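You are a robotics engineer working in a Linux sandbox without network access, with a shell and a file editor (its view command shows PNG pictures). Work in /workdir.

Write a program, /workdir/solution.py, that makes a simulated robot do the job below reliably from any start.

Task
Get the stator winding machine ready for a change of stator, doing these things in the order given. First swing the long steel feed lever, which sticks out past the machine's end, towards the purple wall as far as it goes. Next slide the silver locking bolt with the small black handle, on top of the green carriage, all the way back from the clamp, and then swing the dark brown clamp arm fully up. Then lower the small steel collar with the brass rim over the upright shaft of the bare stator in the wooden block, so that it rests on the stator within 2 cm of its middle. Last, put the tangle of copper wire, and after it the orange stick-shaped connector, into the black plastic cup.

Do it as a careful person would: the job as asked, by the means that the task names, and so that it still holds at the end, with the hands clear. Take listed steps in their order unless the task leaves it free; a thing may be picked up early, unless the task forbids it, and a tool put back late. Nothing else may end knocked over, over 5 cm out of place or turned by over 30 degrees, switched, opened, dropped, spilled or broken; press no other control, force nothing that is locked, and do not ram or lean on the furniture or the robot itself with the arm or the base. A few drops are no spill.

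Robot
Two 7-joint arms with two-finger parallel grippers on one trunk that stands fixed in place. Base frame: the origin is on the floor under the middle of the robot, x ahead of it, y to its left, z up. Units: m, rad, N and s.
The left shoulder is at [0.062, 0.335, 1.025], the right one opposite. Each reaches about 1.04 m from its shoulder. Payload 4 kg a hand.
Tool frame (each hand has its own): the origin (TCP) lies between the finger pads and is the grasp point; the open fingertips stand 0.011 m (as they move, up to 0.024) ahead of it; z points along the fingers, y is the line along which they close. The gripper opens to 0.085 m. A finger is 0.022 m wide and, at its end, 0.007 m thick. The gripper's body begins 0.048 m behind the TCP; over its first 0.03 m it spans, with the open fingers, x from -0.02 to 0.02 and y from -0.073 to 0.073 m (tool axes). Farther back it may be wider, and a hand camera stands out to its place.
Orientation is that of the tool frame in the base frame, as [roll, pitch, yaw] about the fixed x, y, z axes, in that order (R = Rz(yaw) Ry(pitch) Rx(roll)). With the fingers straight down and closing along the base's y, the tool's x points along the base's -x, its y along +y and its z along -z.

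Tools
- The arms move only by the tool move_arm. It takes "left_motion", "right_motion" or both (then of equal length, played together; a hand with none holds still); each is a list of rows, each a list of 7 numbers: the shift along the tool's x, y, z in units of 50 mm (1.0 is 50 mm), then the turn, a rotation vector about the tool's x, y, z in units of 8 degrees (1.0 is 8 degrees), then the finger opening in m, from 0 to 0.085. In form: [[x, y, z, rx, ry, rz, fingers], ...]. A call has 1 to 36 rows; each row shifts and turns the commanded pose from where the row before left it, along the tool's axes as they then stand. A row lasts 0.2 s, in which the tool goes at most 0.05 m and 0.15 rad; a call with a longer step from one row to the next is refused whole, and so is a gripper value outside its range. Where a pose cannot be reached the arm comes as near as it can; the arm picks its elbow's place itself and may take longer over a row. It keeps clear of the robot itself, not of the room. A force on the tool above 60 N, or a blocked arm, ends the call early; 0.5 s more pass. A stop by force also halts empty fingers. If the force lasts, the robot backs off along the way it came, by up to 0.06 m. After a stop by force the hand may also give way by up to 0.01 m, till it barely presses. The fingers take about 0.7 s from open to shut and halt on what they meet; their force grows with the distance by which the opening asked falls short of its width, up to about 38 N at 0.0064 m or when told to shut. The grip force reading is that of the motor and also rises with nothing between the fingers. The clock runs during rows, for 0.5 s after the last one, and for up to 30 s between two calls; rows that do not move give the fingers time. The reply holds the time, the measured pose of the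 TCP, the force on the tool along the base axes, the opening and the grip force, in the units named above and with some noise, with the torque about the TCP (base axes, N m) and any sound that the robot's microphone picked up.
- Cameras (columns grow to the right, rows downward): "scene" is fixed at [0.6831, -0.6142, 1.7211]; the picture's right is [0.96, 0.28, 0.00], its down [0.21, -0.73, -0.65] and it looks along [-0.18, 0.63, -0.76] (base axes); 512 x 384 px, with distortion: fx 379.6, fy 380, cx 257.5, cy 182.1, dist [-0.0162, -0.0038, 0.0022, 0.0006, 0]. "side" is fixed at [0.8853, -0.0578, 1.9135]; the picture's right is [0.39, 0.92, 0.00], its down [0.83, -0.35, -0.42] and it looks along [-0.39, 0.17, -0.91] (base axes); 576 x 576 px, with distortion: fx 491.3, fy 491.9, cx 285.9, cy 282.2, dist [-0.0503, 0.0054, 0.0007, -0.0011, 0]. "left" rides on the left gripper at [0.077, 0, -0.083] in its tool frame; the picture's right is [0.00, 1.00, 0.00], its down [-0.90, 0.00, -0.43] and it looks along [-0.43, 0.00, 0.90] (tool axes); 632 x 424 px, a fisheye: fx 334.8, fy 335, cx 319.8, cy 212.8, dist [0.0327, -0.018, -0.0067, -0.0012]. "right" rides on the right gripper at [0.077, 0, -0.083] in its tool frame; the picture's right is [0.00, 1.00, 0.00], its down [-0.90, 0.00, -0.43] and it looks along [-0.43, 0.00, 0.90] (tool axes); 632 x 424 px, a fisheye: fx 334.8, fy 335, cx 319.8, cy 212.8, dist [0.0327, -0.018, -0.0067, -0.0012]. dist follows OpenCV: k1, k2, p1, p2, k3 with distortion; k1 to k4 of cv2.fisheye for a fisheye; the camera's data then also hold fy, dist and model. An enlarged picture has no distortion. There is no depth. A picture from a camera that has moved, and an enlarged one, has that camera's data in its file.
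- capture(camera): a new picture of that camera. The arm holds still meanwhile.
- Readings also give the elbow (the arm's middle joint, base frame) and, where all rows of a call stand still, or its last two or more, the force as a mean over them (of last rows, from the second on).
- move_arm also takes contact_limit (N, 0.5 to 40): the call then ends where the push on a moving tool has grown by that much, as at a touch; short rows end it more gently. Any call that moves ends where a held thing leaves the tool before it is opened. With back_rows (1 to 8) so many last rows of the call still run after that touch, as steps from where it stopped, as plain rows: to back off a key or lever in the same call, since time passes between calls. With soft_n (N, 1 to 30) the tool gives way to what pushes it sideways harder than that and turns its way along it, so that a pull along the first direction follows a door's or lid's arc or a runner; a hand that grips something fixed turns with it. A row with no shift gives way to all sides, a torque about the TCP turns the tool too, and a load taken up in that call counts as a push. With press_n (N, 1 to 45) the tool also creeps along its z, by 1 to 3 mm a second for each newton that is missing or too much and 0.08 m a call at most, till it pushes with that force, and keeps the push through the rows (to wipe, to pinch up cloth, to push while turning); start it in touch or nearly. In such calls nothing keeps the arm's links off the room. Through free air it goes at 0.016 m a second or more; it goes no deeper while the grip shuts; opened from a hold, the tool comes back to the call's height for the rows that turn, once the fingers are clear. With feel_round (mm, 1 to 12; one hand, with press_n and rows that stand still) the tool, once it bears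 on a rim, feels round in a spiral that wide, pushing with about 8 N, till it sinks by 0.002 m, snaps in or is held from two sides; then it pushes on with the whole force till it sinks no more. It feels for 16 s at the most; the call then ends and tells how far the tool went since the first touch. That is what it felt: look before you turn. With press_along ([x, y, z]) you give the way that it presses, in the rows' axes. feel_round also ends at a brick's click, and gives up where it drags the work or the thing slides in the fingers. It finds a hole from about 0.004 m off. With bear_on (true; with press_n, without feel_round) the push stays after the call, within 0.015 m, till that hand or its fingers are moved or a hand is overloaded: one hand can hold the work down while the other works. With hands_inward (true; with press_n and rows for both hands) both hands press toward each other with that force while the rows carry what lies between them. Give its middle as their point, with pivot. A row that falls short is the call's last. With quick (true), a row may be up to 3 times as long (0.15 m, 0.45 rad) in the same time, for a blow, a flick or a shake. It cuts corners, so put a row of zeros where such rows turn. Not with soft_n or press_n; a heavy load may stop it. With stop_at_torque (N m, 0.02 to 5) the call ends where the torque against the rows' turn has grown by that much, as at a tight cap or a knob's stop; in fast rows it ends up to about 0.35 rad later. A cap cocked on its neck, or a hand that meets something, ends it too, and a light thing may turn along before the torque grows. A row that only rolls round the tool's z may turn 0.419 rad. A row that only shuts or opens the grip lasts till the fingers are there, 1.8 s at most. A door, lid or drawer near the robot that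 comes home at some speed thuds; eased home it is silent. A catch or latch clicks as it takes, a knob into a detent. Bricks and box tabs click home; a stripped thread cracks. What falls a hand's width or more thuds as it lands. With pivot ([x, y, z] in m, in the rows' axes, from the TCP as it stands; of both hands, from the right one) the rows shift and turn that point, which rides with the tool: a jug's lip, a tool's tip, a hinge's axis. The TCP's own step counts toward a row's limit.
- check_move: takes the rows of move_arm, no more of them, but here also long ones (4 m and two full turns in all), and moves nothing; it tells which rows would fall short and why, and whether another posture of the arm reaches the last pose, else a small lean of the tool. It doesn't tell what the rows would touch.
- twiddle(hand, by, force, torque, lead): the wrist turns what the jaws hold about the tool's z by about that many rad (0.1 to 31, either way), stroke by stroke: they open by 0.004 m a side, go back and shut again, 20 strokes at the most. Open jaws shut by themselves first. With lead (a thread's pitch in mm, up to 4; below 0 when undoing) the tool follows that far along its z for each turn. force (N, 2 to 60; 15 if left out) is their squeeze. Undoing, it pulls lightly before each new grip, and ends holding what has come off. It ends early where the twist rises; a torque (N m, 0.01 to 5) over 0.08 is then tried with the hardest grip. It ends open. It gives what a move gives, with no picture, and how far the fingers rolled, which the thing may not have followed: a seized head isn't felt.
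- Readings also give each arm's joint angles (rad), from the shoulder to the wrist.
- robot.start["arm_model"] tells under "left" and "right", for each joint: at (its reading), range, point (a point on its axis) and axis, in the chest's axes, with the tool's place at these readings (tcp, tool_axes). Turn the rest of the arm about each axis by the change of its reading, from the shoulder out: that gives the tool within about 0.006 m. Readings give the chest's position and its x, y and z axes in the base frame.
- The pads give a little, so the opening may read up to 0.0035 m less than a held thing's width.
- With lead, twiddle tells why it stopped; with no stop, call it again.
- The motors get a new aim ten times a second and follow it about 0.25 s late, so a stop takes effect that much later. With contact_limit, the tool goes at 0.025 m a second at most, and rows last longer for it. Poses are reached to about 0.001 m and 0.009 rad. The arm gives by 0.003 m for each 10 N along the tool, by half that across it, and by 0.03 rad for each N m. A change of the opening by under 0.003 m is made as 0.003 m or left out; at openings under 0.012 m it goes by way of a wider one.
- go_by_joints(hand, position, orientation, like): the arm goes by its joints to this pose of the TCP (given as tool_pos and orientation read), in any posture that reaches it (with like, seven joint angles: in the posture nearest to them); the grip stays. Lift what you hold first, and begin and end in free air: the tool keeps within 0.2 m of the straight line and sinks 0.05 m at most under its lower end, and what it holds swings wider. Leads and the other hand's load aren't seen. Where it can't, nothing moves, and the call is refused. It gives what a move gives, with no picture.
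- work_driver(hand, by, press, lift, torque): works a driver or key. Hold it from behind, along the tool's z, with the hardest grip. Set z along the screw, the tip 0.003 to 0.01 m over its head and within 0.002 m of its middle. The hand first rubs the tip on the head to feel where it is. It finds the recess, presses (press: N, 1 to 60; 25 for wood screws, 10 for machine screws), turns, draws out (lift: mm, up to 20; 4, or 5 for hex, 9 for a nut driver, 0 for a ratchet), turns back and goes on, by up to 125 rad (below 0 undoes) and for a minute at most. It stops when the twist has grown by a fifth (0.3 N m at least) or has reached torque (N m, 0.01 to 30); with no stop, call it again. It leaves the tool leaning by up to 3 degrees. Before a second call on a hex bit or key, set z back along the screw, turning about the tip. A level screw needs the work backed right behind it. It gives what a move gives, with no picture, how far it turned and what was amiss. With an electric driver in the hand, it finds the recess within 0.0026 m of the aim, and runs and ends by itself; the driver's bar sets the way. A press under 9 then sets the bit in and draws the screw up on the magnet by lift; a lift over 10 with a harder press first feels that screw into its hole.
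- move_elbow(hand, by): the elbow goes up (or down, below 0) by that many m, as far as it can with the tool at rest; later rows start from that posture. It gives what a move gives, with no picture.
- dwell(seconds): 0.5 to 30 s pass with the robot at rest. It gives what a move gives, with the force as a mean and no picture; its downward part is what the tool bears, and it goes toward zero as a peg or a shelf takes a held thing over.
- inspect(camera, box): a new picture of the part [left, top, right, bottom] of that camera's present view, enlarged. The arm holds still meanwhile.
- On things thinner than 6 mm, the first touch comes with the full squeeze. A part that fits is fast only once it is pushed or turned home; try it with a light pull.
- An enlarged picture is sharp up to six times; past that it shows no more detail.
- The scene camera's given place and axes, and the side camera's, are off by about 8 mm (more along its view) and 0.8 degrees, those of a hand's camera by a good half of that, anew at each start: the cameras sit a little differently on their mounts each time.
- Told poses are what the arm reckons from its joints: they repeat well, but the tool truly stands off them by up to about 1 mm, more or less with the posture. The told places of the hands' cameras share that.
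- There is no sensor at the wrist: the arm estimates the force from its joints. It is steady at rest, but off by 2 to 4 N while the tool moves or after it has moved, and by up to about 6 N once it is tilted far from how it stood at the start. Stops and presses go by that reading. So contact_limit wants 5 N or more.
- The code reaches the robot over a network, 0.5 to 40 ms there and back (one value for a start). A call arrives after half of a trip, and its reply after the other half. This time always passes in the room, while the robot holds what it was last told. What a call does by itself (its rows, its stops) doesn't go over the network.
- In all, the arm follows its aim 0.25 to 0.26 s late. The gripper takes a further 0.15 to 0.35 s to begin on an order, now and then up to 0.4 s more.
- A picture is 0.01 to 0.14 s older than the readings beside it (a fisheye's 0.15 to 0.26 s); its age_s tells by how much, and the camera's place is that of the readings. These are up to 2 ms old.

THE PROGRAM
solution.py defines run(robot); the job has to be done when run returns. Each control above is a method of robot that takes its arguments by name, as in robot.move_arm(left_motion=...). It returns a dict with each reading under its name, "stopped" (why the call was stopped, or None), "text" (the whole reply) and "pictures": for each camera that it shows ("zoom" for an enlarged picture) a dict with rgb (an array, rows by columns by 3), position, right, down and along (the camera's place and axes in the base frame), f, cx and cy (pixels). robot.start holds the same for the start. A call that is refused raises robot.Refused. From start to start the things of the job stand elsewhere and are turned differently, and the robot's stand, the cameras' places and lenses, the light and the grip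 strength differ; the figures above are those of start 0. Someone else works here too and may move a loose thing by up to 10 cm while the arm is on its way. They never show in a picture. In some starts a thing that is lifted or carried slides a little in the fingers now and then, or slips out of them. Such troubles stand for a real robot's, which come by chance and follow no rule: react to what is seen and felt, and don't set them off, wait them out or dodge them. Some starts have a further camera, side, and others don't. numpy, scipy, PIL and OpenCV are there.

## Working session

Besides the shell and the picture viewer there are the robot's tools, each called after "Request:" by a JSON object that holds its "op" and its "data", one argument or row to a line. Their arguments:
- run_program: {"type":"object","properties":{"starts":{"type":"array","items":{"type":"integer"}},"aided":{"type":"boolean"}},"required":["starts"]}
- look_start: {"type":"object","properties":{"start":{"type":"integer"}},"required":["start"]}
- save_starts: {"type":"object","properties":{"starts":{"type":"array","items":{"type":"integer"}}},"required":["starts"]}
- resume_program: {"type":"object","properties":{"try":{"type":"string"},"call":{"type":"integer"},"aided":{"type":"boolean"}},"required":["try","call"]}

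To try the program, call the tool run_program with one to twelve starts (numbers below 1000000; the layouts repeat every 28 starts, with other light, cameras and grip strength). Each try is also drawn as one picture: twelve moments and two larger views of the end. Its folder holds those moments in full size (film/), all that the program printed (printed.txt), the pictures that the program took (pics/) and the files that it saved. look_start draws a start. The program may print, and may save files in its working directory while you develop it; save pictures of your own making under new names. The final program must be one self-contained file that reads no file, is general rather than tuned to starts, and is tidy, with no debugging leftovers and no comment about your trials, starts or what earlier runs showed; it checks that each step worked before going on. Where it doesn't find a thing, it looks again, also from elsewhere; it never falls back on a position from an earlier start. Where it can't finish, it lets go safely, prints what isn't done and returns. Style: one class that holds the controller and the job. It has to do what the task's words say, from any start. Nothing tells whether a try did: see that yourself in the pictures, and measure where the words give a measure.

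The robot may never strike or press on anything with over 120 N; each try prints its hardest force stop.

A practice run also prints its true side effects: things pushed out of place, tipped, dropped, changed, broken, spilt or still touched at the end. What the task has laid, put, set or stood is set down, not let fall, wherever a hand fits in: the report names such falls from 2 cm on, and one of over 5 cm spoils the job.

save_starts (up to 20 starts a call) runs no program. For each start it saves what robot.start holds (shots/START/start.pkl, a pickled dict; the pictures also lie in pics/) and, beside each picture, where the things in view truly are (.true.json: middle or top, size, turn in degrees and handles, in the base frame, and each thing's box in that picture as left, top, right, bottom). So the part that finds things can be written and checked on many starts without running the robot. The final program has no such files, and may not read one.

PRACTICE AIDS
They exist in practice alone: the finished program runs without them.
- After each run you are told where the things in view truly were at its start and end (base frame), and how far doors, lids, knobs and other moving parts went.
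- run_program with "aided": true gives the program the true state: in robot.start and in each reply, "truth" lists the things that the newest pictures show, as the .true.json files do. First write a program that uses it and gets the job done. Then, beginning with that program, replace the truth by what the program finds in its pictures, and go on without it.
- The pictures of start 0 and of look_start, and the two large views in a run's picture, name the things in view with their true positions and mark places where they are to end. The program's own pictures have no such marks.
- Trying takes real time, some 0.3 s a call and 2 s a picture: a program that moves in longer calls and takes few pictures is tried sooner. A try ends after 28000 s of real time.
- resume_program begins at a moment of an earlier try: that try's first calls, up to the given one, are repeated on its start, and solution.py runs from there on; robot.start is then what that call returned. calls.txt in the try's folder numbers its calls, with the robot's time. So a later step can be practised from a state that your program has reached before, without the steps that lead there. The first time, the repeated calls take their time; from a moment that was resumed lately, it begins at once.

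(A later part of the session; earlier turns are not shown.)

View /workdir/v/a.png

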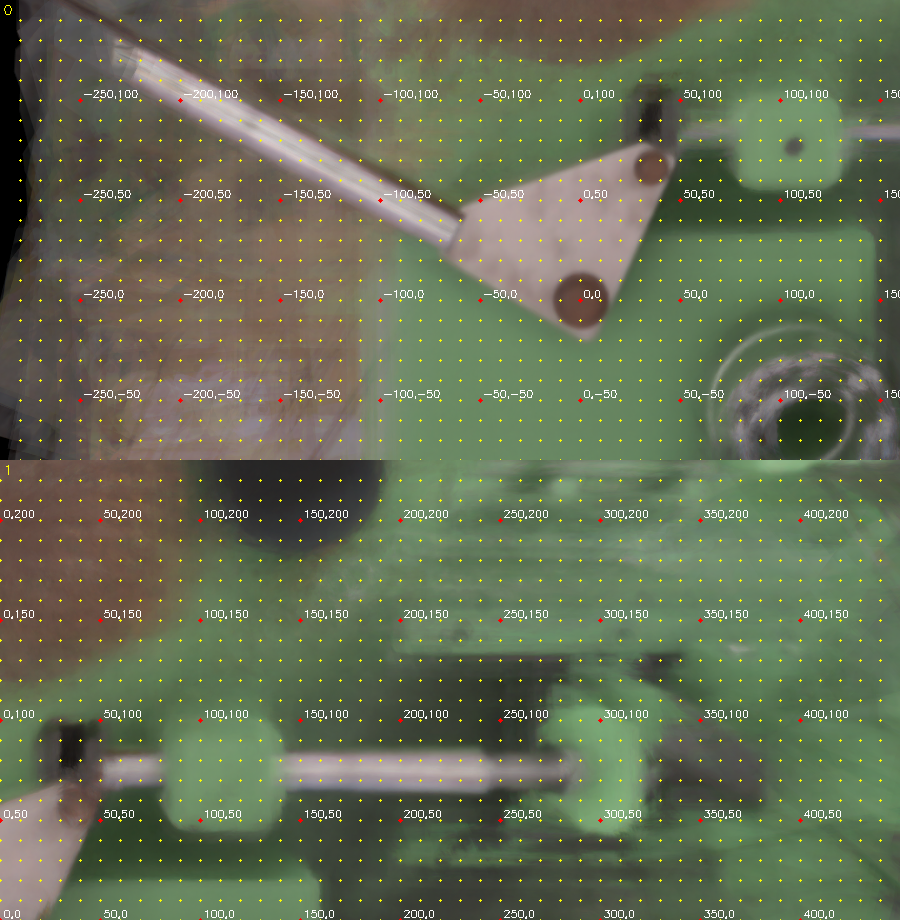

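View /workdir/v/b.png

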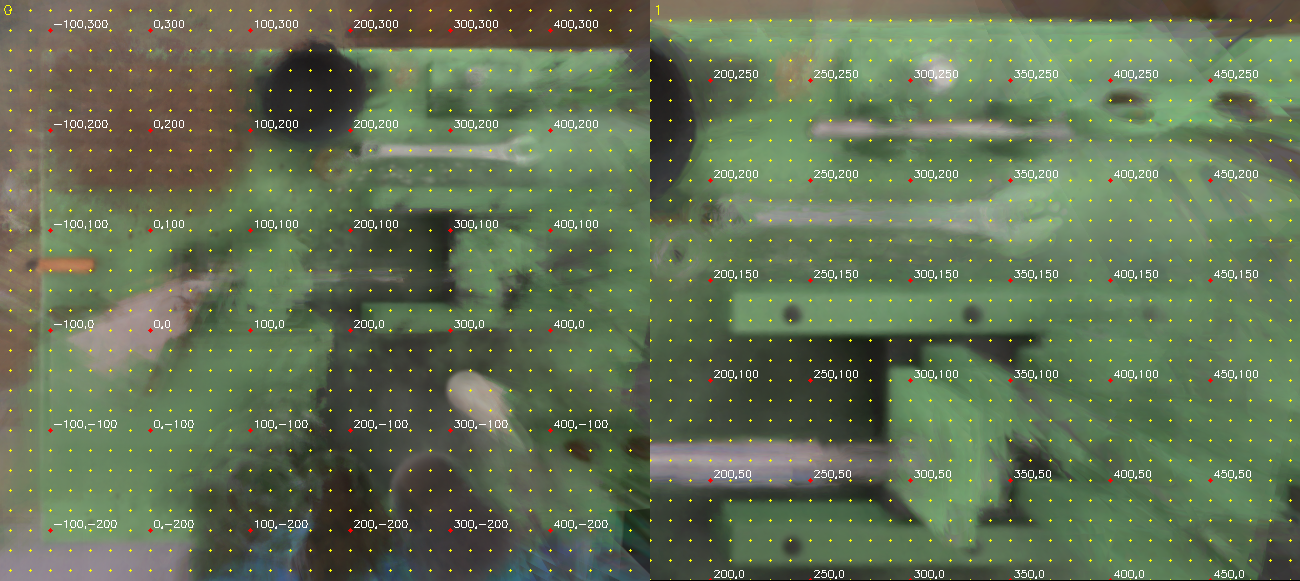

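```bash
cd /workdir && ls && cat p_head.py p_see.py p_init.py
```

```text
build.py
cal_left.pkl
cal_right.pkl
cam.py
data.py
e1.py
e2.py
e3.py
e4.py
e5.py
env.py
kin.py
lib.py
mont.py
ortho.py
p_dev.py
p_head.py
p_init.py
p_job.py
p_move.py
p_plan.py
p_see.py
pics
runs
shots
solution.py
start0
t1.py
t10.py
t2.py
t3.py
t4.py
t5.py
t6.py
t7.py
t8.py
t9.py
truth_tab.py
v
xp.sh
"""Make the stator winding machine ready for a change of stator.

The hand cameras calibrate themselves from a few overlapping pictures, a model of the
machine is fitted to those pictures, and every move is planned against that model.

Machine frame: the origin lies on the machine's bed under the feed lever's pivot, u runs
along the push rod towards the carriage, v away from the purple wall, and w up.
A hand's pose is six numbers: the TCP (base frame), the lean of the fingers from straight
down (a heading times an angle), and the heading of the side that carries the camera.
"""
import itertools
from types import SimpleNamespace

import cv2
import numpy as np
from scipy import ndimage
from scipy.spatial.transform import Rotation

HANDS = ("left", "right")
UP = np.array([0.0, 0.0, 1.0])
FINGERS_DOWN = np.diag([1.0, -1.0, -1.0])
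CAMERA_PLACE = np.array([0.077, 0.0, -0.083])
CAMERA_ALONG = np.array([-0.43, 0.0, 0.903])
MOUNT_SPREAD = np.repeat([0.004, 0.008], 3)
FULL_OPEN = 0.085
ROW_SHIFT, ROW_TURN, MOST_ROWS = 0.05, np.radians(8), 36
POSE_WEIGHTS = np.array([1, 1, 1, 0.3, 0.3, 0.3])

# The machine's dimensions, in the machine frame.
BED_HEIGHT = 0.85
BED = ((-0.109, 0.45), (-0.213, 0.282))
LEVER_HEIGHT, LEVER_GRIP, LEVER_LENGTH, LEVER_WIDTH = 0.082, 0.26, 0.30, 0.022
LEVER_IN, LEVER_OUT = np.radians([152.0, 208.0])
CARRIAGE_TRAVEL = 0.07
BOLT_PEG, BOLT_TRAVEL, BOLT_GUIDE_TOP = np.array([0.2335, 0.1075, 0.21]), 0.055, 0.197
CLAMP_HINGE, CLAMP_RADIUS = np.array([0.291, 0.146, 0.168]), 0.0485
CLAMP_DOWN, CLAMP_UP, CLAMP_CATCH = np.radians([8.3, 123.3, 24.0])
PEG_WIDTH = 0.012
FIXED_BLOCKS = (
    ((-0.098, 0.165), (-0.105, 0.024), (0.0, 0.068)),  # lever pedestal
    ((-0.048, 0.02), (-0.04, 0.078), (0.068, 0.089)),  # lever plate
    ((-0.075, -0.04), (-0.05, 0.01), (0.068, 0.089)),
    ((-0.048, -0.019), (0.053, 0.097), (0.04, 0.07)),  # yoke
    ((0.085, 0.133), (0.05, 0.10), (0.0, 0.082)),  # push rod guide
    ((0.21, 0.45), (0.005, 0.145), (0.0, 0.024)),  # rails
    ((0.225, 0.35), (0.03, 0.116), (0.0, 0.165)),  # carriage
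    ((0.238, 0.262), (0.097, 0.118), (0.0, BOLT_GUIDE_TOP)),  # bolt post
    ((0.295, 0.33), (0.11, 0.162), (0.0, 0.135)),  # bracket
    ((0.277, 0.38), (0.212, 0.268), (0.0, 0.007)),  # rod rest
    ((0.285, 0.36), (0.21, 0.24), (0.0, 0.04)),
    ((0.312, 0.332), (0.24, 0.263), (0.0, 0.018)),
    ((0.39, 0.5), (0.22, 0.25), (0.0, 0.06)),  # foot of the guard
    ((0.45, 1.2), (-0.12, 0.15), (0.0, 0.29)),  # wire guides and flyer
    ((0.48, 1.2), (-0.15, 0.32), (-0.3, 0.48)),  # guard and controls
    ((0.03, 0.33), (-0.21, -0.115), (0.0, 0.28)),  # varnish bottles
    ((0.07, 0.15), (-0.1, -0.02), (0.0, 0.11)),  # bearings
    ((0.295, 0.335), (-0.08, -0.04), (0.0, 0.14)),  # oil bottle
    ((-1.0, 1.5), (-0.5, -0.27), (-0.85, 1.5)),  # wall
)
FIXED_RODS = (
    ((-0.02, 0.075, 0.055), (0.24, 0.075, 0.055), 0.01),  # push rod
    ((0.246, 0.226, 0.033), (0.372, 0.226, 0.033), 0.005),  # rod on its rest
    ((0.41, 0.235, 0.03), (0.46, 0.14, 0.25), 0.012),  # wire guide
)

# The loose things.
STAND_SIZE = np.array([0.16, 0.12, 0.10])
STATOR_RADIUS, STATOR_FACE, HUB_TOP, SHAFT_TOP, SHAFT_RADIUS = 0.076, 0.118, 0.129, 0.204, 0.0075
COLLAR_HEIGHT, COLLAR_RADIUS, RIM_RADIUS, RIM_HEIGHT = 0.030, 0.0125, 0.017, 0.006
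CUP_HEIGHT, CUP_RADIUS, CUP_FOOT_RADIUS, CUP_FLOOR = 0.04, 0.046, 0.038, 0.004
WIRE_SIZE = np.array([0.032, 0.022, 0.011])
CONNECTOR_LENGTH, CONNECTOR_RADIUS = 0.066, 0.0065


def unit(vector):
    return vector / (np.linalg.norm(vector, axis=-1, keepdims=True) + 1e-12)


def wrap(angle):
    return (angle + np.pi) % (2 * np.pi) - np.pi


def level(heading):
    """Level unit vectors with these headings."""
    return np.stack([np.cos(heading), np.sin(heading), np.zeros_like(heading)], -1)


def bearing(vector):
    return np.arctan2(vector[..., 1], vector[..., 0])


def turn(rotvec):
    """Rotation matrices of rotation vectors, for any leading shape."""
    rotvec = np.asarray(rotvec, float)
    return Rotation.from_rotvec(rotvec.reshape(-1, 3)).as_matrix().reshape(rotvec.shape + (3,))


def grid(*axes):
    """All combinations of the values given for each column."""
    return np.array(list(itertools.product(*axes)), float)


def axes_of(pose):
    """The tool axes (as columns) of poses."""
    swing = np.stack([pose[..., 4], -pose[..., 3], np.zeros(pose.shape[:-1])], -1)
    return turn(swing) @ turn(pose[..., 5:6] * UP) @ FINGERS_DOWN


def pose_of(place, axes):
    """Poses from TCP places and tool axes."""
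    along = axes[..., 2]
    lean = unit(along[..., :2]) * np.arccos(np.clip(-along[..., 2:], -1, 1))
    pose = np.zeros(np.broadcast_shapes(np.shape(place)[:-1], along.shape[:-1]) + (6,))
    pose[..., :3], pose[..., 3:5] = place, lean
    rest = FINGERS_DOWN @ np.swapaxes(axes_of(pose), -1, -2) @ axes
    pose[..., 5] = bearing(rest[..., 0])
    return pose


def leaning(heading, tilt, spin=0.0):
    """Tool axes with the fingers tilted towards a heading; without spin the camera is on top."""
    heading, tilt, spin = np.broadcast_arrays(heading, tilt, spin)
    return (turn(heading[..., None] * UP) @ turn(tilt[..., None] * [0, -1, 0])
            @ FINGERS_DOWN @ turn(spin[..., None] * UP))


def shifted(pose, shift):
    return pose + np.concatenate([shift, np.zeros_like(shift)], -1)


def between(poses, step=0.015, angle=0.1):
    """A path through poses, filled in with short steps."""
    path = [poses[0]]
    for start, end in zip(poses, poses[1:]):
        change = end - start
        count = max(np.linalg.norm(change[:3]) / step, np.linalg.norm(change[3:]) / angle)
        path.extend(np.linspace(start, end, int(count) + 2)[1:])


def finger_tip(opening):
    """How far the fingertips stand ahead of the TCP at an opening."""
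    return -0.033 + np.sqrt(0.0575 ** 2 - (opening / 2 - 0.0055) ** 2)


def hand_balls(opening):
    """The hand as balls in the tool frame: x, y, z and radius."""
    half, tip = opening / 2, finger_tip(opening)
    crank = np.arccos((half - 0.0055) / 0.0575) - 0.99
    knuckle = np.array([half + 0.0257, tip - 0.051])
    links = (((half + 0.0037, tip - 0.0037), (half + 0.0037, tip - 0.02), 0.0073, 0.0042),
             ((half + 0.006, tip - 0.025), (half + 0.0077, tip - 0.0445), 0.007, 0.006),
             ((half + 0.014, tip - 0.046), knuckle, 0.007, 0.0075),
             (knuckle, (0.0306 + 0.0317 * np.cos(crank), -0.0835 + 0.0317 * np.sin(crank)), 0.007, 0.0075),
             ((half + 0.0077, tip - 0.0445), (0.0132, -0.0775), 0.013, 0.007))
    balls = [(x * across, side * y, z, radius)
             for start, end, across, radius in links for y, z in np.linspace(start, end, 3)
             for side in (-1, 1) for x in (-1, 1)]
    balls += [(0, y, -0.08, 0.021) for y in (-0.025, 0, 0.025)]
    balls += [(0, 0, z, 0.043) for z in (-0.11, -0.135)]
    balls += [(0, 0, z, 0.05) for z in np.arange(-0.17, -0.33, -0.035)]
    balls += [(0.083, 0, -0.096, 0.024), (0.055, 0, -0.11, 0.02)]
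    balls += [(0.058, y, -0.157, 0.025) for y in (-0.028, 0, 0.028)]
    return np.array(balls)


def block_distance(points, bounds):
    bounds = np.asarray(bounds)
    out = np.maximum(bounds[:, 0] - points, points - bounds[:, 1])
    return np.linalg.norm(np.maximum(out, 0), axis=-1) + np.minimum(out.max(-1), 0)


def rod_distance(points, start, end, radius):
    start, span = np.asarray(start), np.subtract(end, start)
    share = np.clip((points - start) @ span / (span @ span), 0, 1)
    return np.linalg.norm(points - start - share[..., None] * span, axis=-1) - radius


def drum_distance(points, foot, height, radius, wall=None):
    """Distance from an upright drum, or from its wall; radius is a pair: at the foot and the top."""
    rise = points[..., 2] - foot[2]
    out = np.linalg.norm(points[..., :2] - foot[:2], axis=-1) - np.interp(rise, (0, height), radius)
    if wall:
        out = np.abs(out) - wall / 2
    over = np.maximum(rise - height, -rise)
    return np.hypot(np.maximum(out, 0), np.maximum(over, 0)) + np.minimum(np.maximum(out, over), 0)


def clamp_peg(angle):
    """The grip on the clamp's peg (machine frame) at angles of the clamp."""
    return CLAMP_HINGE + CLAMP_RADIUS * np.stack([np.cos(angle), np.zeros_like(angle), np.sin(angle)], -1)


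def view_of(picture):
    """A picture with its camera's data."""
    told = Rotation.from_matrix(np.array([picture[key] for key in ("right", "down", "along")]).T).as_matrix()
    return SimpleNamespace(rgb=picture["rgb"], told_axes=told, told_place=np.array(picture["position"]),
                           focal=np.array([picture["f"], picture["fy"]]), dist=np.array(picture["dist"]),
                           centre=np.array([picture["cx"], picture["cy"]]), features=None, maps=None)


def seat_view(view, mount):
    """Place a view's camera, which sits on its mount with this shift and turn."""
    view.place = view.told_place + view.told_axes @ mount[:3]
    view.axes = view.told_axes @ turn(mount[3:])


def project(view, points):
    """The pixels at which a fisheye view shows points."""
    local = (points - view.place) @ view.axes
    out = np.hypot(local[..., :1], local[..., 1:2]) + 1e-9
    angle = np.minimum(np.arctan2(out, local[..., 2:]), 1.3)
    return local[..., :2] / out * angle * np.polyval([*view.dist[::-1], 1], angle ** 2) * view.focal + view.centre


def sight_lines(view, pixels):
    """The directions (camera frame) in which a fisheye view sees pixels."""
    flat = (pixels - view.centre) / view.focal
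    out = angle = np.linalg.norm(flat, axis=-1, keepdims=True)
    for _ in range(6):
        angle = out / np.polyval([*view.dist[::-1], 1], angle ** 2)
    return np.concatenate([unit(flat) * np.sin(angle), np.cos(angle)], -1)


def features_of(view):
    """A view's small SIFT features, as sight lines and descriptors."""
    if view.features is None:
        keys, marks = cv2.SIFT_create(1500, contrastThreshold=0.012).detectAndCompute(
            cv2.cvtColor(view.rgb, cv2.COLOR_RGB2GRAY), None)
        small = [k for k, key in enumerate(keys) if key.size < 10]
        pixels = np.array([keys[k].pt for k in small]).reshape(-1, 2) - 0.25
        marks = marks[small] if small else np.zeros((0, 128))
        view.features = sight_lines(view, pixels), np.sqrt(marks / marks.sum(1, keepdims=True))
    return view.features


def matches(first, second):
    """Pairs of sight lines along which two views see the same spots."""
    (lines, marks), (other_lines, other_marks) = features_of(first), features_of(second)
    if min(len(lines), len(other_lines)) < 2:
        return lines[:0], lines[:0]
    likeness = marks @ other_marks.T
    planes = unit(np.cross(second.place - first.place, lines @ first.axes.T))
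    likeness[np.abs(planes @ second.axes @ other_lines.T) > 0.05] = 0
    partner = likeness.argmax(1)
    runner_up, best = np.partition(likeness, -2, axis=1)[:, -2:].T
    good = (likeness.argmax(0)[partner] == np.arange(len(lines))) & (best > 0.88) & (1 - best < 0.64 * (1 - runner_up))
    return lines[good], other_lines[partner[good]]


def fit_mount(views):
    """The shift and turn of a camera on its mount that make its views agree."""
    pairs = [(first, second, *matches(first, second)) for first, second in itertools.combinations(views, 2)
             if np.linalg.norm(first.place - second.place) > 0.02]

    def misses(mount):
        for view in views:
            seat_view(view, mount)
        errors = [np.zeros(0)]
        for first, second, lines, other_lines in pairs:
            base, rays, other_rays = second.place - first.place, lines @ first.axes.T, other_lines @ second.axes.T
            planes, other_planes = np.cross(base, rays), np.cross(base, other_rays)
            errors.append((planes * other_rays).sum(1) / np.sqrt((planes ** 2 + other_planes ** 2).sum(1)))
        return np.concatenate(errors)

    mount = np.zeros(6)
    for scale in np.geomspace(0.012, 0.0018, 12):
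        errors = misses(mount)
        slopes = np.array([(misses(mount + 1e-5 * step) - errors) / 1e-5 for step in np.eye(6)])
        weighted = slopes / (1 + (errors / scale) ** 2) / 0.003 ** 2
        mount -= np.linalg.solve(weighted @ slopes.T + np.diag(MOUNT_SPREAD ** -2),
                                 weighted @ errors + mount / MOUNT_SPREAD ** 2)
    return mount, np.count_nonzero(np.abs(misses(mount)) < 0.003)


class StatorChange:
    """The robot's controller and the job."""

    def __init__(self, robot):
        self.robot = robot
        self.state = robot.start
        self.arms = {hand: self.read_arm(hand) for hand in HANDS}
        self.aim = {hand: self.measured(hand) for hand in HANDS}
        self.grip = dict.fromkeys(HANDS, FULL_OPEN)
        self.mount = {hand: np.zeros(6) for hand in HANDS}
        self.views = []
        self.machine = None
        self.things = {}
        self.held = None

    def read_arm(self, hand):
        model = self.state["arm_model"][hand]
        joints = np.array(model["point"])
        upper, fore, wrist = np.linalg.norm(np.diff([*joints[1::2], model["tcp"]], axis=0), axis=1)
        return SimpleNamespace(shoulder=joints[1] + self.state["chest position"], upper=upper, fore=fore,
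                               wrist=wrist, bend_limit=model["range"][5][1])
```

```bash
cd /workdir && cat p_plan.py p_move.py
```

```text
    # ----- The model of the workplace -----

    def to_base(self, points):
        return np.asarray(points, float) @ self.machine.axes.T + self.machine.origin

    def to_machine(self, points):
        return (points - self.machine.origin) @ self.machine.axes

    def moving_rods(self):
        """The lever, the bolt and the clamp as they stand now, as rods in the machine frame."""
        way = level(self.machine.lever)
        peg = BOLT_PEG - [self.machine.bolt, 0, 0]
        knob = clamp_peg(self.machine.clamp)
        hinge = np.array([CLAMP_HINGE[0], BOLT_PEG[1], CLAMP_HINGE[2]])
        return {"lever": [(0.06 * way + LEVER_HEIGHT * UP, LEVER_LENGTH * way + LEVER_HEIGHT * UP, LEVER_WIDTH / 2)],
                "bolt": [(peg - 0.015 * UP, peg + 0.006 * UP, 0.005),
                         (peg + [0, 0, -0.024], peg + [0.08, 0, -0.024], 0.007)],
                "clamp": [(knob - [0, 0.03, 0], knob, PEG_WIDTH / 2),
                          (hinge, hinge + 1.15 * (knob - CLAMP_HINGE), 0.009)]}

    def free_space(self, points, spare=()):
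        """How far points (base frame) are from everything known, but for the things to spare."""
        local = self.to_machine(points)
        gaps = [block_distance(local, bounds) for bounds in FIXED_BLOCKS]
        gaps += [rod_distance(local, *rod) for rod in FIXED_RODS]
        gaps += [rod_distance(local, *rod) for name, rods in self.moving_rods().items()
                 if name not in spare for rod in rods]
        if "bed" not in spare:
            gaps.append(block_distance(local, BED + ((-BED_HEIGHT, 0.0),)))
        if "stator" not in self.things:
            gaps.append(block_distance(local, ((-0.32, 0.45), (-0.25, 0.35), (0.0, SHAFT_TOP + 0.015))))
        for name, thing in self.things.items():
            if name in spare:
                continue
            if name == "stator":
                half = STAND_SIZE / 2
                gaps.append(block_distance((points - thing.place - half[2] * UP) @ turn(thing.heading * UP),
                                           np.stack([-half, half], 1)))
                gaps.append(drum_distance(points, thing.place + STAND_SIZE[2] * UP,
                                          STATOR_FACE + 0.004 - STAND_SIZE[2], (STATOR_RADIUS,) * 2))
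                if "shaft" not in spare:
                    gaps.append(drum_distance(points, thing.place, SHAFT_TOP, (SHAFT_RADIUS,) * 2))
            elif name == "cup":
                gaps.append(drum_distance(points, thing.place, CUP_HEIGHT, (CUP_FOOT_RADIUS, CUP_RADIUS - 0.001), 0.002))
            elif name == "collar":
                gaps.append(np.linalg.norm(points - thing.place, axis=-1) - 0.02)
        return np.min(gaps, 0)

    def clearance(self, poses, opening, spare=(), load=None):
        """The least gap between the hand (and its load, as balls) and its surroundings at poses."""
        balls = hand_balls(opening) if load is None else np.vstack([hand_balls(opening), load])
        points = poses[..., None, :3] + balls[:, :3] @ np.swapaxes(axes_of(poses), -1, -2)
        return (self.free_space(points, spare) - balls[:, 3]).min(-1)

    def reach(self, hand, poses):
        """What the arm has to spare at poses, in metres; below zero they are out of its reach."""
        arm = self.arms[hand]
        along = axes_of(poses)[..., 2]
        span = poses[..., :3] - arm.wrist * along - arm.shoulder
        length, out = np.linalg.norm(span, axis=-1), np.linalg.norm(span[..., :2], axis=-1)
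        bend = np.arccos(np.clip((length ** 2 + arm.fore ** 2 - arm.upper ** 2) / (2 * length * arm.fore), -1, 1))
        slope = np.arctan2(span[..., 2], out) - bend
        forearm = level(bearing(span)) * np.cos(slope)[..., None] + np.sin(slope)[..., None] * UP
        wrist_bend = np.arccos(np.clip((forearm * along).sum(-1), -1, 1))
        roll = np.abs(poses[..., 5] - bearing(span))
        return np.min([arm.upper + arm.fore - 0.008 - length, out - 0.2,
                       0.25 * (arm.bend_limit - 0.04 - wrist_bend), 0.1 * (2.5 - roll)], 0)

    def route(self, hand, goal, opening, spare=(), load=None):
        """A short path with good clearance from where the hand is to a goal."""
        start, shoulder = self.aim[hand], self.arms[hand].shoulder
        ends = np.array([start, goal])
        inward = -level(bearing(ends[:, :3] - shoulder))
        aside = level(bearing(goal - start) + np.pi / 2)
        options = [[start, goal]]
        for height, pull, swerve in grid((0.0, 0.13, 0.17, 0.22, 0.27, 0.32), (0, 0.05, 0.12), (0, -0.08, 0.08)):
            rise = np.maximum(self.machine.origin[2] + height - ends[:, 2:3], 0)
            first, last = shifted(ends, rise * UP + pull * inward)
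            options.append([start, first, shifted((first + last) / 2, swerve * aside), last, goal])
        options.sort(key=lambda stops: np.linalg.norm(np.diff(stops, axis=0)[:, :3], axis=1).sum())
        at_ends = self.clearance(ends, opening, spare, load) - 0.002
        stretch = min(0.0, self.reach(hand, ends).min()) - 0.002
        best, best_lack = None, np.inf
        for stops in options:
            path = between(stops)
            if self.reach(hand, path).min() < stretch:
                continue
            from_ends = np.linalg.norm(path[:, None, :3] - ends[:, :3], axis=-1)
            wanted = np.minimum(0.025, (at_ends + 0.2 * from_ends).min(1))
            gaps = self.clearance(path, opening, spare, load)
            lack = (wanted - gaps).max()
            if lack <= 0:
                return stops[1:]
            if lack < best_lack and gaps.min() > min(0.004, at_ends.min()):
                best, best_lack = stops[1:], lack
        return best

    def choose(self, hand, ways, merits, openings, spare, load=None, enough=0.007):
        """The best of several ways (each a row of poses), by their merit, reach and clearance."""
        reach = self.reach(hand, ways).min(1)
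        roll = np.abs(ways[:, 0, 5] - bearing(ways[:, 0, :3] - self.arms[hand].shoulder))
        merits = merits + 0.15 * np.minimum(reach, 0.025) - 0.0004 * roll
        openings = np.broadcast_to(openings, merits.shape)
        order = [k for k in np.argsort(-merits) if reach[k] > 0]
        best = None
        for first in range(0, len(order), 60):
            batch = np.array(order[first:first + 60])
            if best and merits[batch[0]] + enough <= best.merit:
                break
            for opening in np.unique(openings[batch]):
                picked = batch[openings[batch] == opening]
                gaps = np.full(len(picked), enough)
                for stage in range(ways.shape[1]):
                    alive = (gaps > 0) & (merits[picked] + gaps > (best.merit if best else -1))
                    picked, gaps = picked[alive], gaps[alive]
                    if len(picked):
                        gaps = np.minimum(gaps, self.clearance(ways[picked, stage], opening, spare, load))
                for k, gap in zip(picked, gaps):
                    if gap > 0 and (not best or merits[k] + gap > best.merit):
                        best = SimpleNamespace(hand=hand, way=ways[k], opening=opening, merit=merits[k] + gap, gap=gap)
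        return best

    def plan_grasp(self, hand, name):
        """The best way for a hand to take a thing: poses from the grip back to free air."""
        thing = self.things[name]
        tilts, headings = np.radians(np.arange(-20, 61, 5)), np.radians(np.arange(0, 360, 10))
        floors, slides = (0.0015,), (0,)
        if name == "collar":
            top, liked_tilt, floors = COLLAR_HEIGHT, 0.4, (RIM_HEIGHT + 0.002, RIM_HEIGHT + 0.006, RIM_HEIGHT + 0.01)
            tilts = tilts[(tilts > -0.01) & (tilts < 0.8)]
        elif name == "wire":
            top, liked_tilt = WIRE_SIZE[2], 0.15
        else:
            top, liked_tilt, slides = 2 * CONNECTOR_RADIUS, 0.2, (0, -0.008, 0.008)
            headings = thing.heading + np.radians([0, -8, 8, 180, 172, 188])
        heading, tilt, floor, slide, slant, upright = grid(headings, tilts, floors, slides, (0, 0.4), (0, 0.03)).T
        askew = np.abs(np.sin(heading - thing.heading)) * (name != "collar")
        width = {"collar": 2 * COLLAR_RADIUS + 0 * askew, "connector": 2 * CONNECTOR_RADIUS + 0.022 * askew,
                 "wire": np.hypot(WIRE_SIZE[0] * askew, WIRE_SIZE[1] * np.sqrt(1 - askew ** 2))}[name]
        axes = leaning(heading, tilt)
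        pad = grid(np.linspace(-0.011, 0.011, 12), (0,), finger_tip(width.min()) - np.linspace(0, 0.037, 19))
        pad = pad @ np.swapaxes(axes, 1, 2)
        rise = floor - pad[..., 2].min(1)
        touching = (pad[..., 2] + rise[:, None] < top)[..., None]
        middle = (pad * touching).sum(1) / touching.sum(1)
        places = (thing.place + slide[:, None] * level(thing.heading) - middle * [1, 1, 0]
                  + (rise - top / 2)[:, None] * UP)
        lifts = np.array([0, 0.015, 0.03, 0.05, 0.08])
        retreats = slant[:, None] * np.maximum(lifts - upright[:, None], 0)
        shifts = lifts[:, None] * UP - retreats[..., None] * level(heading)[:, None]
        ways = shifted(pose_of(places, axes)[:, None], shifts)
        room = self.free_space(thing.place + shifts - (top / 2 - 0.003) * UP, (name, "bed"))
        scrape = np.maximum(np.minimum(room[:, :1], 0.024) - room, 0)[:, 2:].max(1)
        merits = (-0.006 * np.abs(tilt - liked_tilt) - 0.004 * askew - 0.15 * np.abs(slide) - 0.001 * slant
                  - 0.4 * (floor - min(floors)) - scrape)
        merits[(slant == 0) & (upright > 0)] = -1
        return self.choose(hand, ways, merits, np.round((width + 0.011) / 0.002) * 0.002, (name, "bed"))

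    def plan_drop(self, hand, name, axes, centre, way, width):
        """The best way to lay a thing in the cup; it is held with these tool axes, at a centre
        (tool frame), and lies along a level way."""
        cup = self.things["cup"].place
        half = CONNECTOR_LENGTH / 2 - 0.004 if name == "connector" else 0.008
        radius = CONNECTOR_RADIUS if name == "connector" else WIRE_SIZE[2] / 2
        load = np.array([np.append(centre + k * half * (way @ axes), radius) for k in (-1, 0, 1)])
        spots = np.vstack([np.zeros(3), (0.006 if name == "connector" else 0.014) * level(np.arange(6) * np.pi / 3)])
        yaw, pitch, roll, spot = grid(np.radians(np.arange(0, 360, 15)), np.radians([0, -12, 12, -24, 24]),
                                      np.radians([0, -15, 15]), range(len(spots))).T
        new = (turn(yaw[:, None] * UP) @ turn(pitch[:, None] * np.cross(UP, way)) @ turn(roll[:, None] * way) @ axes)
        balls = np.vstack([load, hand_balls(width + 0.01)[:12]])
        lowest = ((balls[:, :3] @ np.swapaxes(new, 1, 2))[..., 2] - balls[:, 3]).min(1)
        under = WIRE_SIZE[2] if name == "connector" else 0.0
        places = cup + spots[spot.astype(int)] - (new @ centre) * [1, 1, 0]
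        places[:, 2] += CUP_FLOOR + under + 0.002 - lowest
        fall = (places + new @ centre)[:, 2] - cup[2] - CUP_FLOOR - radius
        ways = shifted(pose_of(places, new)[:, None], np.array([0, 0.02, 0.045, 0.07])[:, None] * UP)
        merits = -0.2 * fall - 0.001 * (np.abs(roll) + np.abs(pitch)) - 0.0003 * (spot > 0)
        return self.choose(hand, ways, merits, width + 0.01, (name, "bed"), load)

    # ----- Moving -----

    def measured(self, hand):
        axes = Rotation.from_euler("xyz", self.state[f"{hand}_orientation"]).as_matrix()
        pose = pose_of(np.array(self.state[f"{hand}_tool_pos"]), axes)
        out = bearing(pose[:3] - self.arms[hand].shoulder)
        pose[5] = out + wrap(pose[5] - out)
        return pose

    def move(self, hand, stops, step=0.035, pushing=False, **options):
        """Take a hand through poses, and tell whether nothing stopped it. With pushing, the next
        move starts from the pose asked for and not from the one reached."""
        path = between([self.aim[hand], *stops], step)
        axes = axes_of(path)
        shifts = np.einsum("ni,nij->nj", np.diff(path[:, :3], axis=0), axes[:-1])
        turns = Rotation.from_matrix(np.swapaxes(axes[:-1], 1, 2) @ axes[1:]).as_rotvec()
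        rows = np.column_stack([shifts / ROW_SHIFT, turns / ROW_TURN, np.full(len(shifts), self.grip[hand])])
        for part in np.array_split(rows, -(-len(rows) // MOST_ROWS)):
            self.state = self.robot.move_arm(**{f"{hand}_motion": part.tolist()}, **options)
            if self.state["stopped"]:
                break
        arrived = not self.state["stopped"]
        self.aim[hand] = path[-1] if pushing and arrived else self.measured(hand)
        return arrived

    def fingers(self, hand, opening):
        """Set the fingers and tell the opening that they come to."""
        self.grip[hand] = float(np.clip(opening, 0, FULL_OPEN))
        self.state = self.robot.move_arm(**{f"{hand}_motion": [[0] * 6 + [self.grip[hand]]] * 3})
        return self.state[f"{hand}_opening"]

    def travel(self, hand, goal, spare=()):
        """Take a hand to a pose through free air."""
        load = self.held.balls if self.held else None
        stops = self.route(hand, goal, self.held.width if self.held else self.grip[hand], spare, load)
        return stops is not None and self.move(hand, stops, step=0.025 if self.held else 0.035)

    def rest_pose(self, hand):
        """A pose high up and to the side, from which the camera overlooks the workplace."""
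        side = np.sign(self.arms[hand].shoulder[1])
        return pose_of(self.arms[hand].shoulder + [0.34, 0.05 * side, 0.22], leaning(-0.6 * side, 0.9))

    def rest(self, hand):
        if np.linalg.norm(self.aim[hand][:3] - self.rest_pose(hand)[:3]) > 0.01:
            self.travel(hand, self.rest_pose(hand))

    def make_room(self, hand):
        """Take the other hand out of this one's way."""
        self.rest(HANDS[1 - HANDS.index(hand)])

    # ----- Looking -----

    def snap(self, hand):
        """A settled picture from a hand's camera."""
        self.state = self.robot.dwell(seconds=0.5)
        view = view_of(self.robot.capture(camera=hand)["pictures"][hand])
        view.hand, view.tool, view.opening = hand, self.measured(hand), self.state[f"{hand}_opening"]
        seat_view(view, self.mount[hand])
        self.views.append(view)
        return view

    def vantages(self, hand, target, count, distances=(0.3, 0.36, 0.42)):
        """Well spread poses from which a hand's camera has a clear sight of a point."""
        out = bearing(target - self.arms[hand].shoulder)
        heading, tilt, spin, distance = grid(out + np.radians(np.arange(-45, 46, 15)), np.radians([10, 25, 40, 55]),
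                                             np.radians([-50, 0, 50]), distances).T
        axes = leaning(heading, tilt, spin)
        cameras = target - distance[:, None] * (axes @ CAMERA_ALONG)
        poses = pose_of(cameras - axes @ CAMERA_PLACE, axes)
        usable = self.reach(hand, poses) > 0.01
        poses, cameras, distance = poses[usable], cameras[usable], distance[usable]
        usable = self.clearance(poses, self.grip[hand], (), self.held.balls if self.held else None) > 0.03
        poses, cameras, distance = poses[usable], cameras[usable], distance[usable]
        if not len(poses):
            return []
        marks = np.column_stack([unit(cameras - target), 0.5 * poses[:, 5]])
        apart = np.linalg.norm(marks - marks.mean(0), axis=1)
        chosen = [np.argmin(apart + 3 * distance)]
        while len(chosen) < count:
            apart = np.linalg.norm(marks[:, None] - marks[chosen], axis=-1).min(1)
            chosen.append(np.argmax(apart - 2 * distance))
        poses = poses[np.unique(chosen)]
        order = min(itertools.permutations(poses),
                    key=lambda way: np.linalg.norm(np.diff([self.aim[hand], *way], axis=0) * POSE_WEIGHTS, axis=1).sum())
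        return list(order)

    def look(self, hand, target, count, **options):
        """Pictures of a point from several sides."""
        self.make_room(hand)
        return [self.snap(hand) for pose in self.vantages(hand, target, count, **options) if self.travel(hand, pose)]
```

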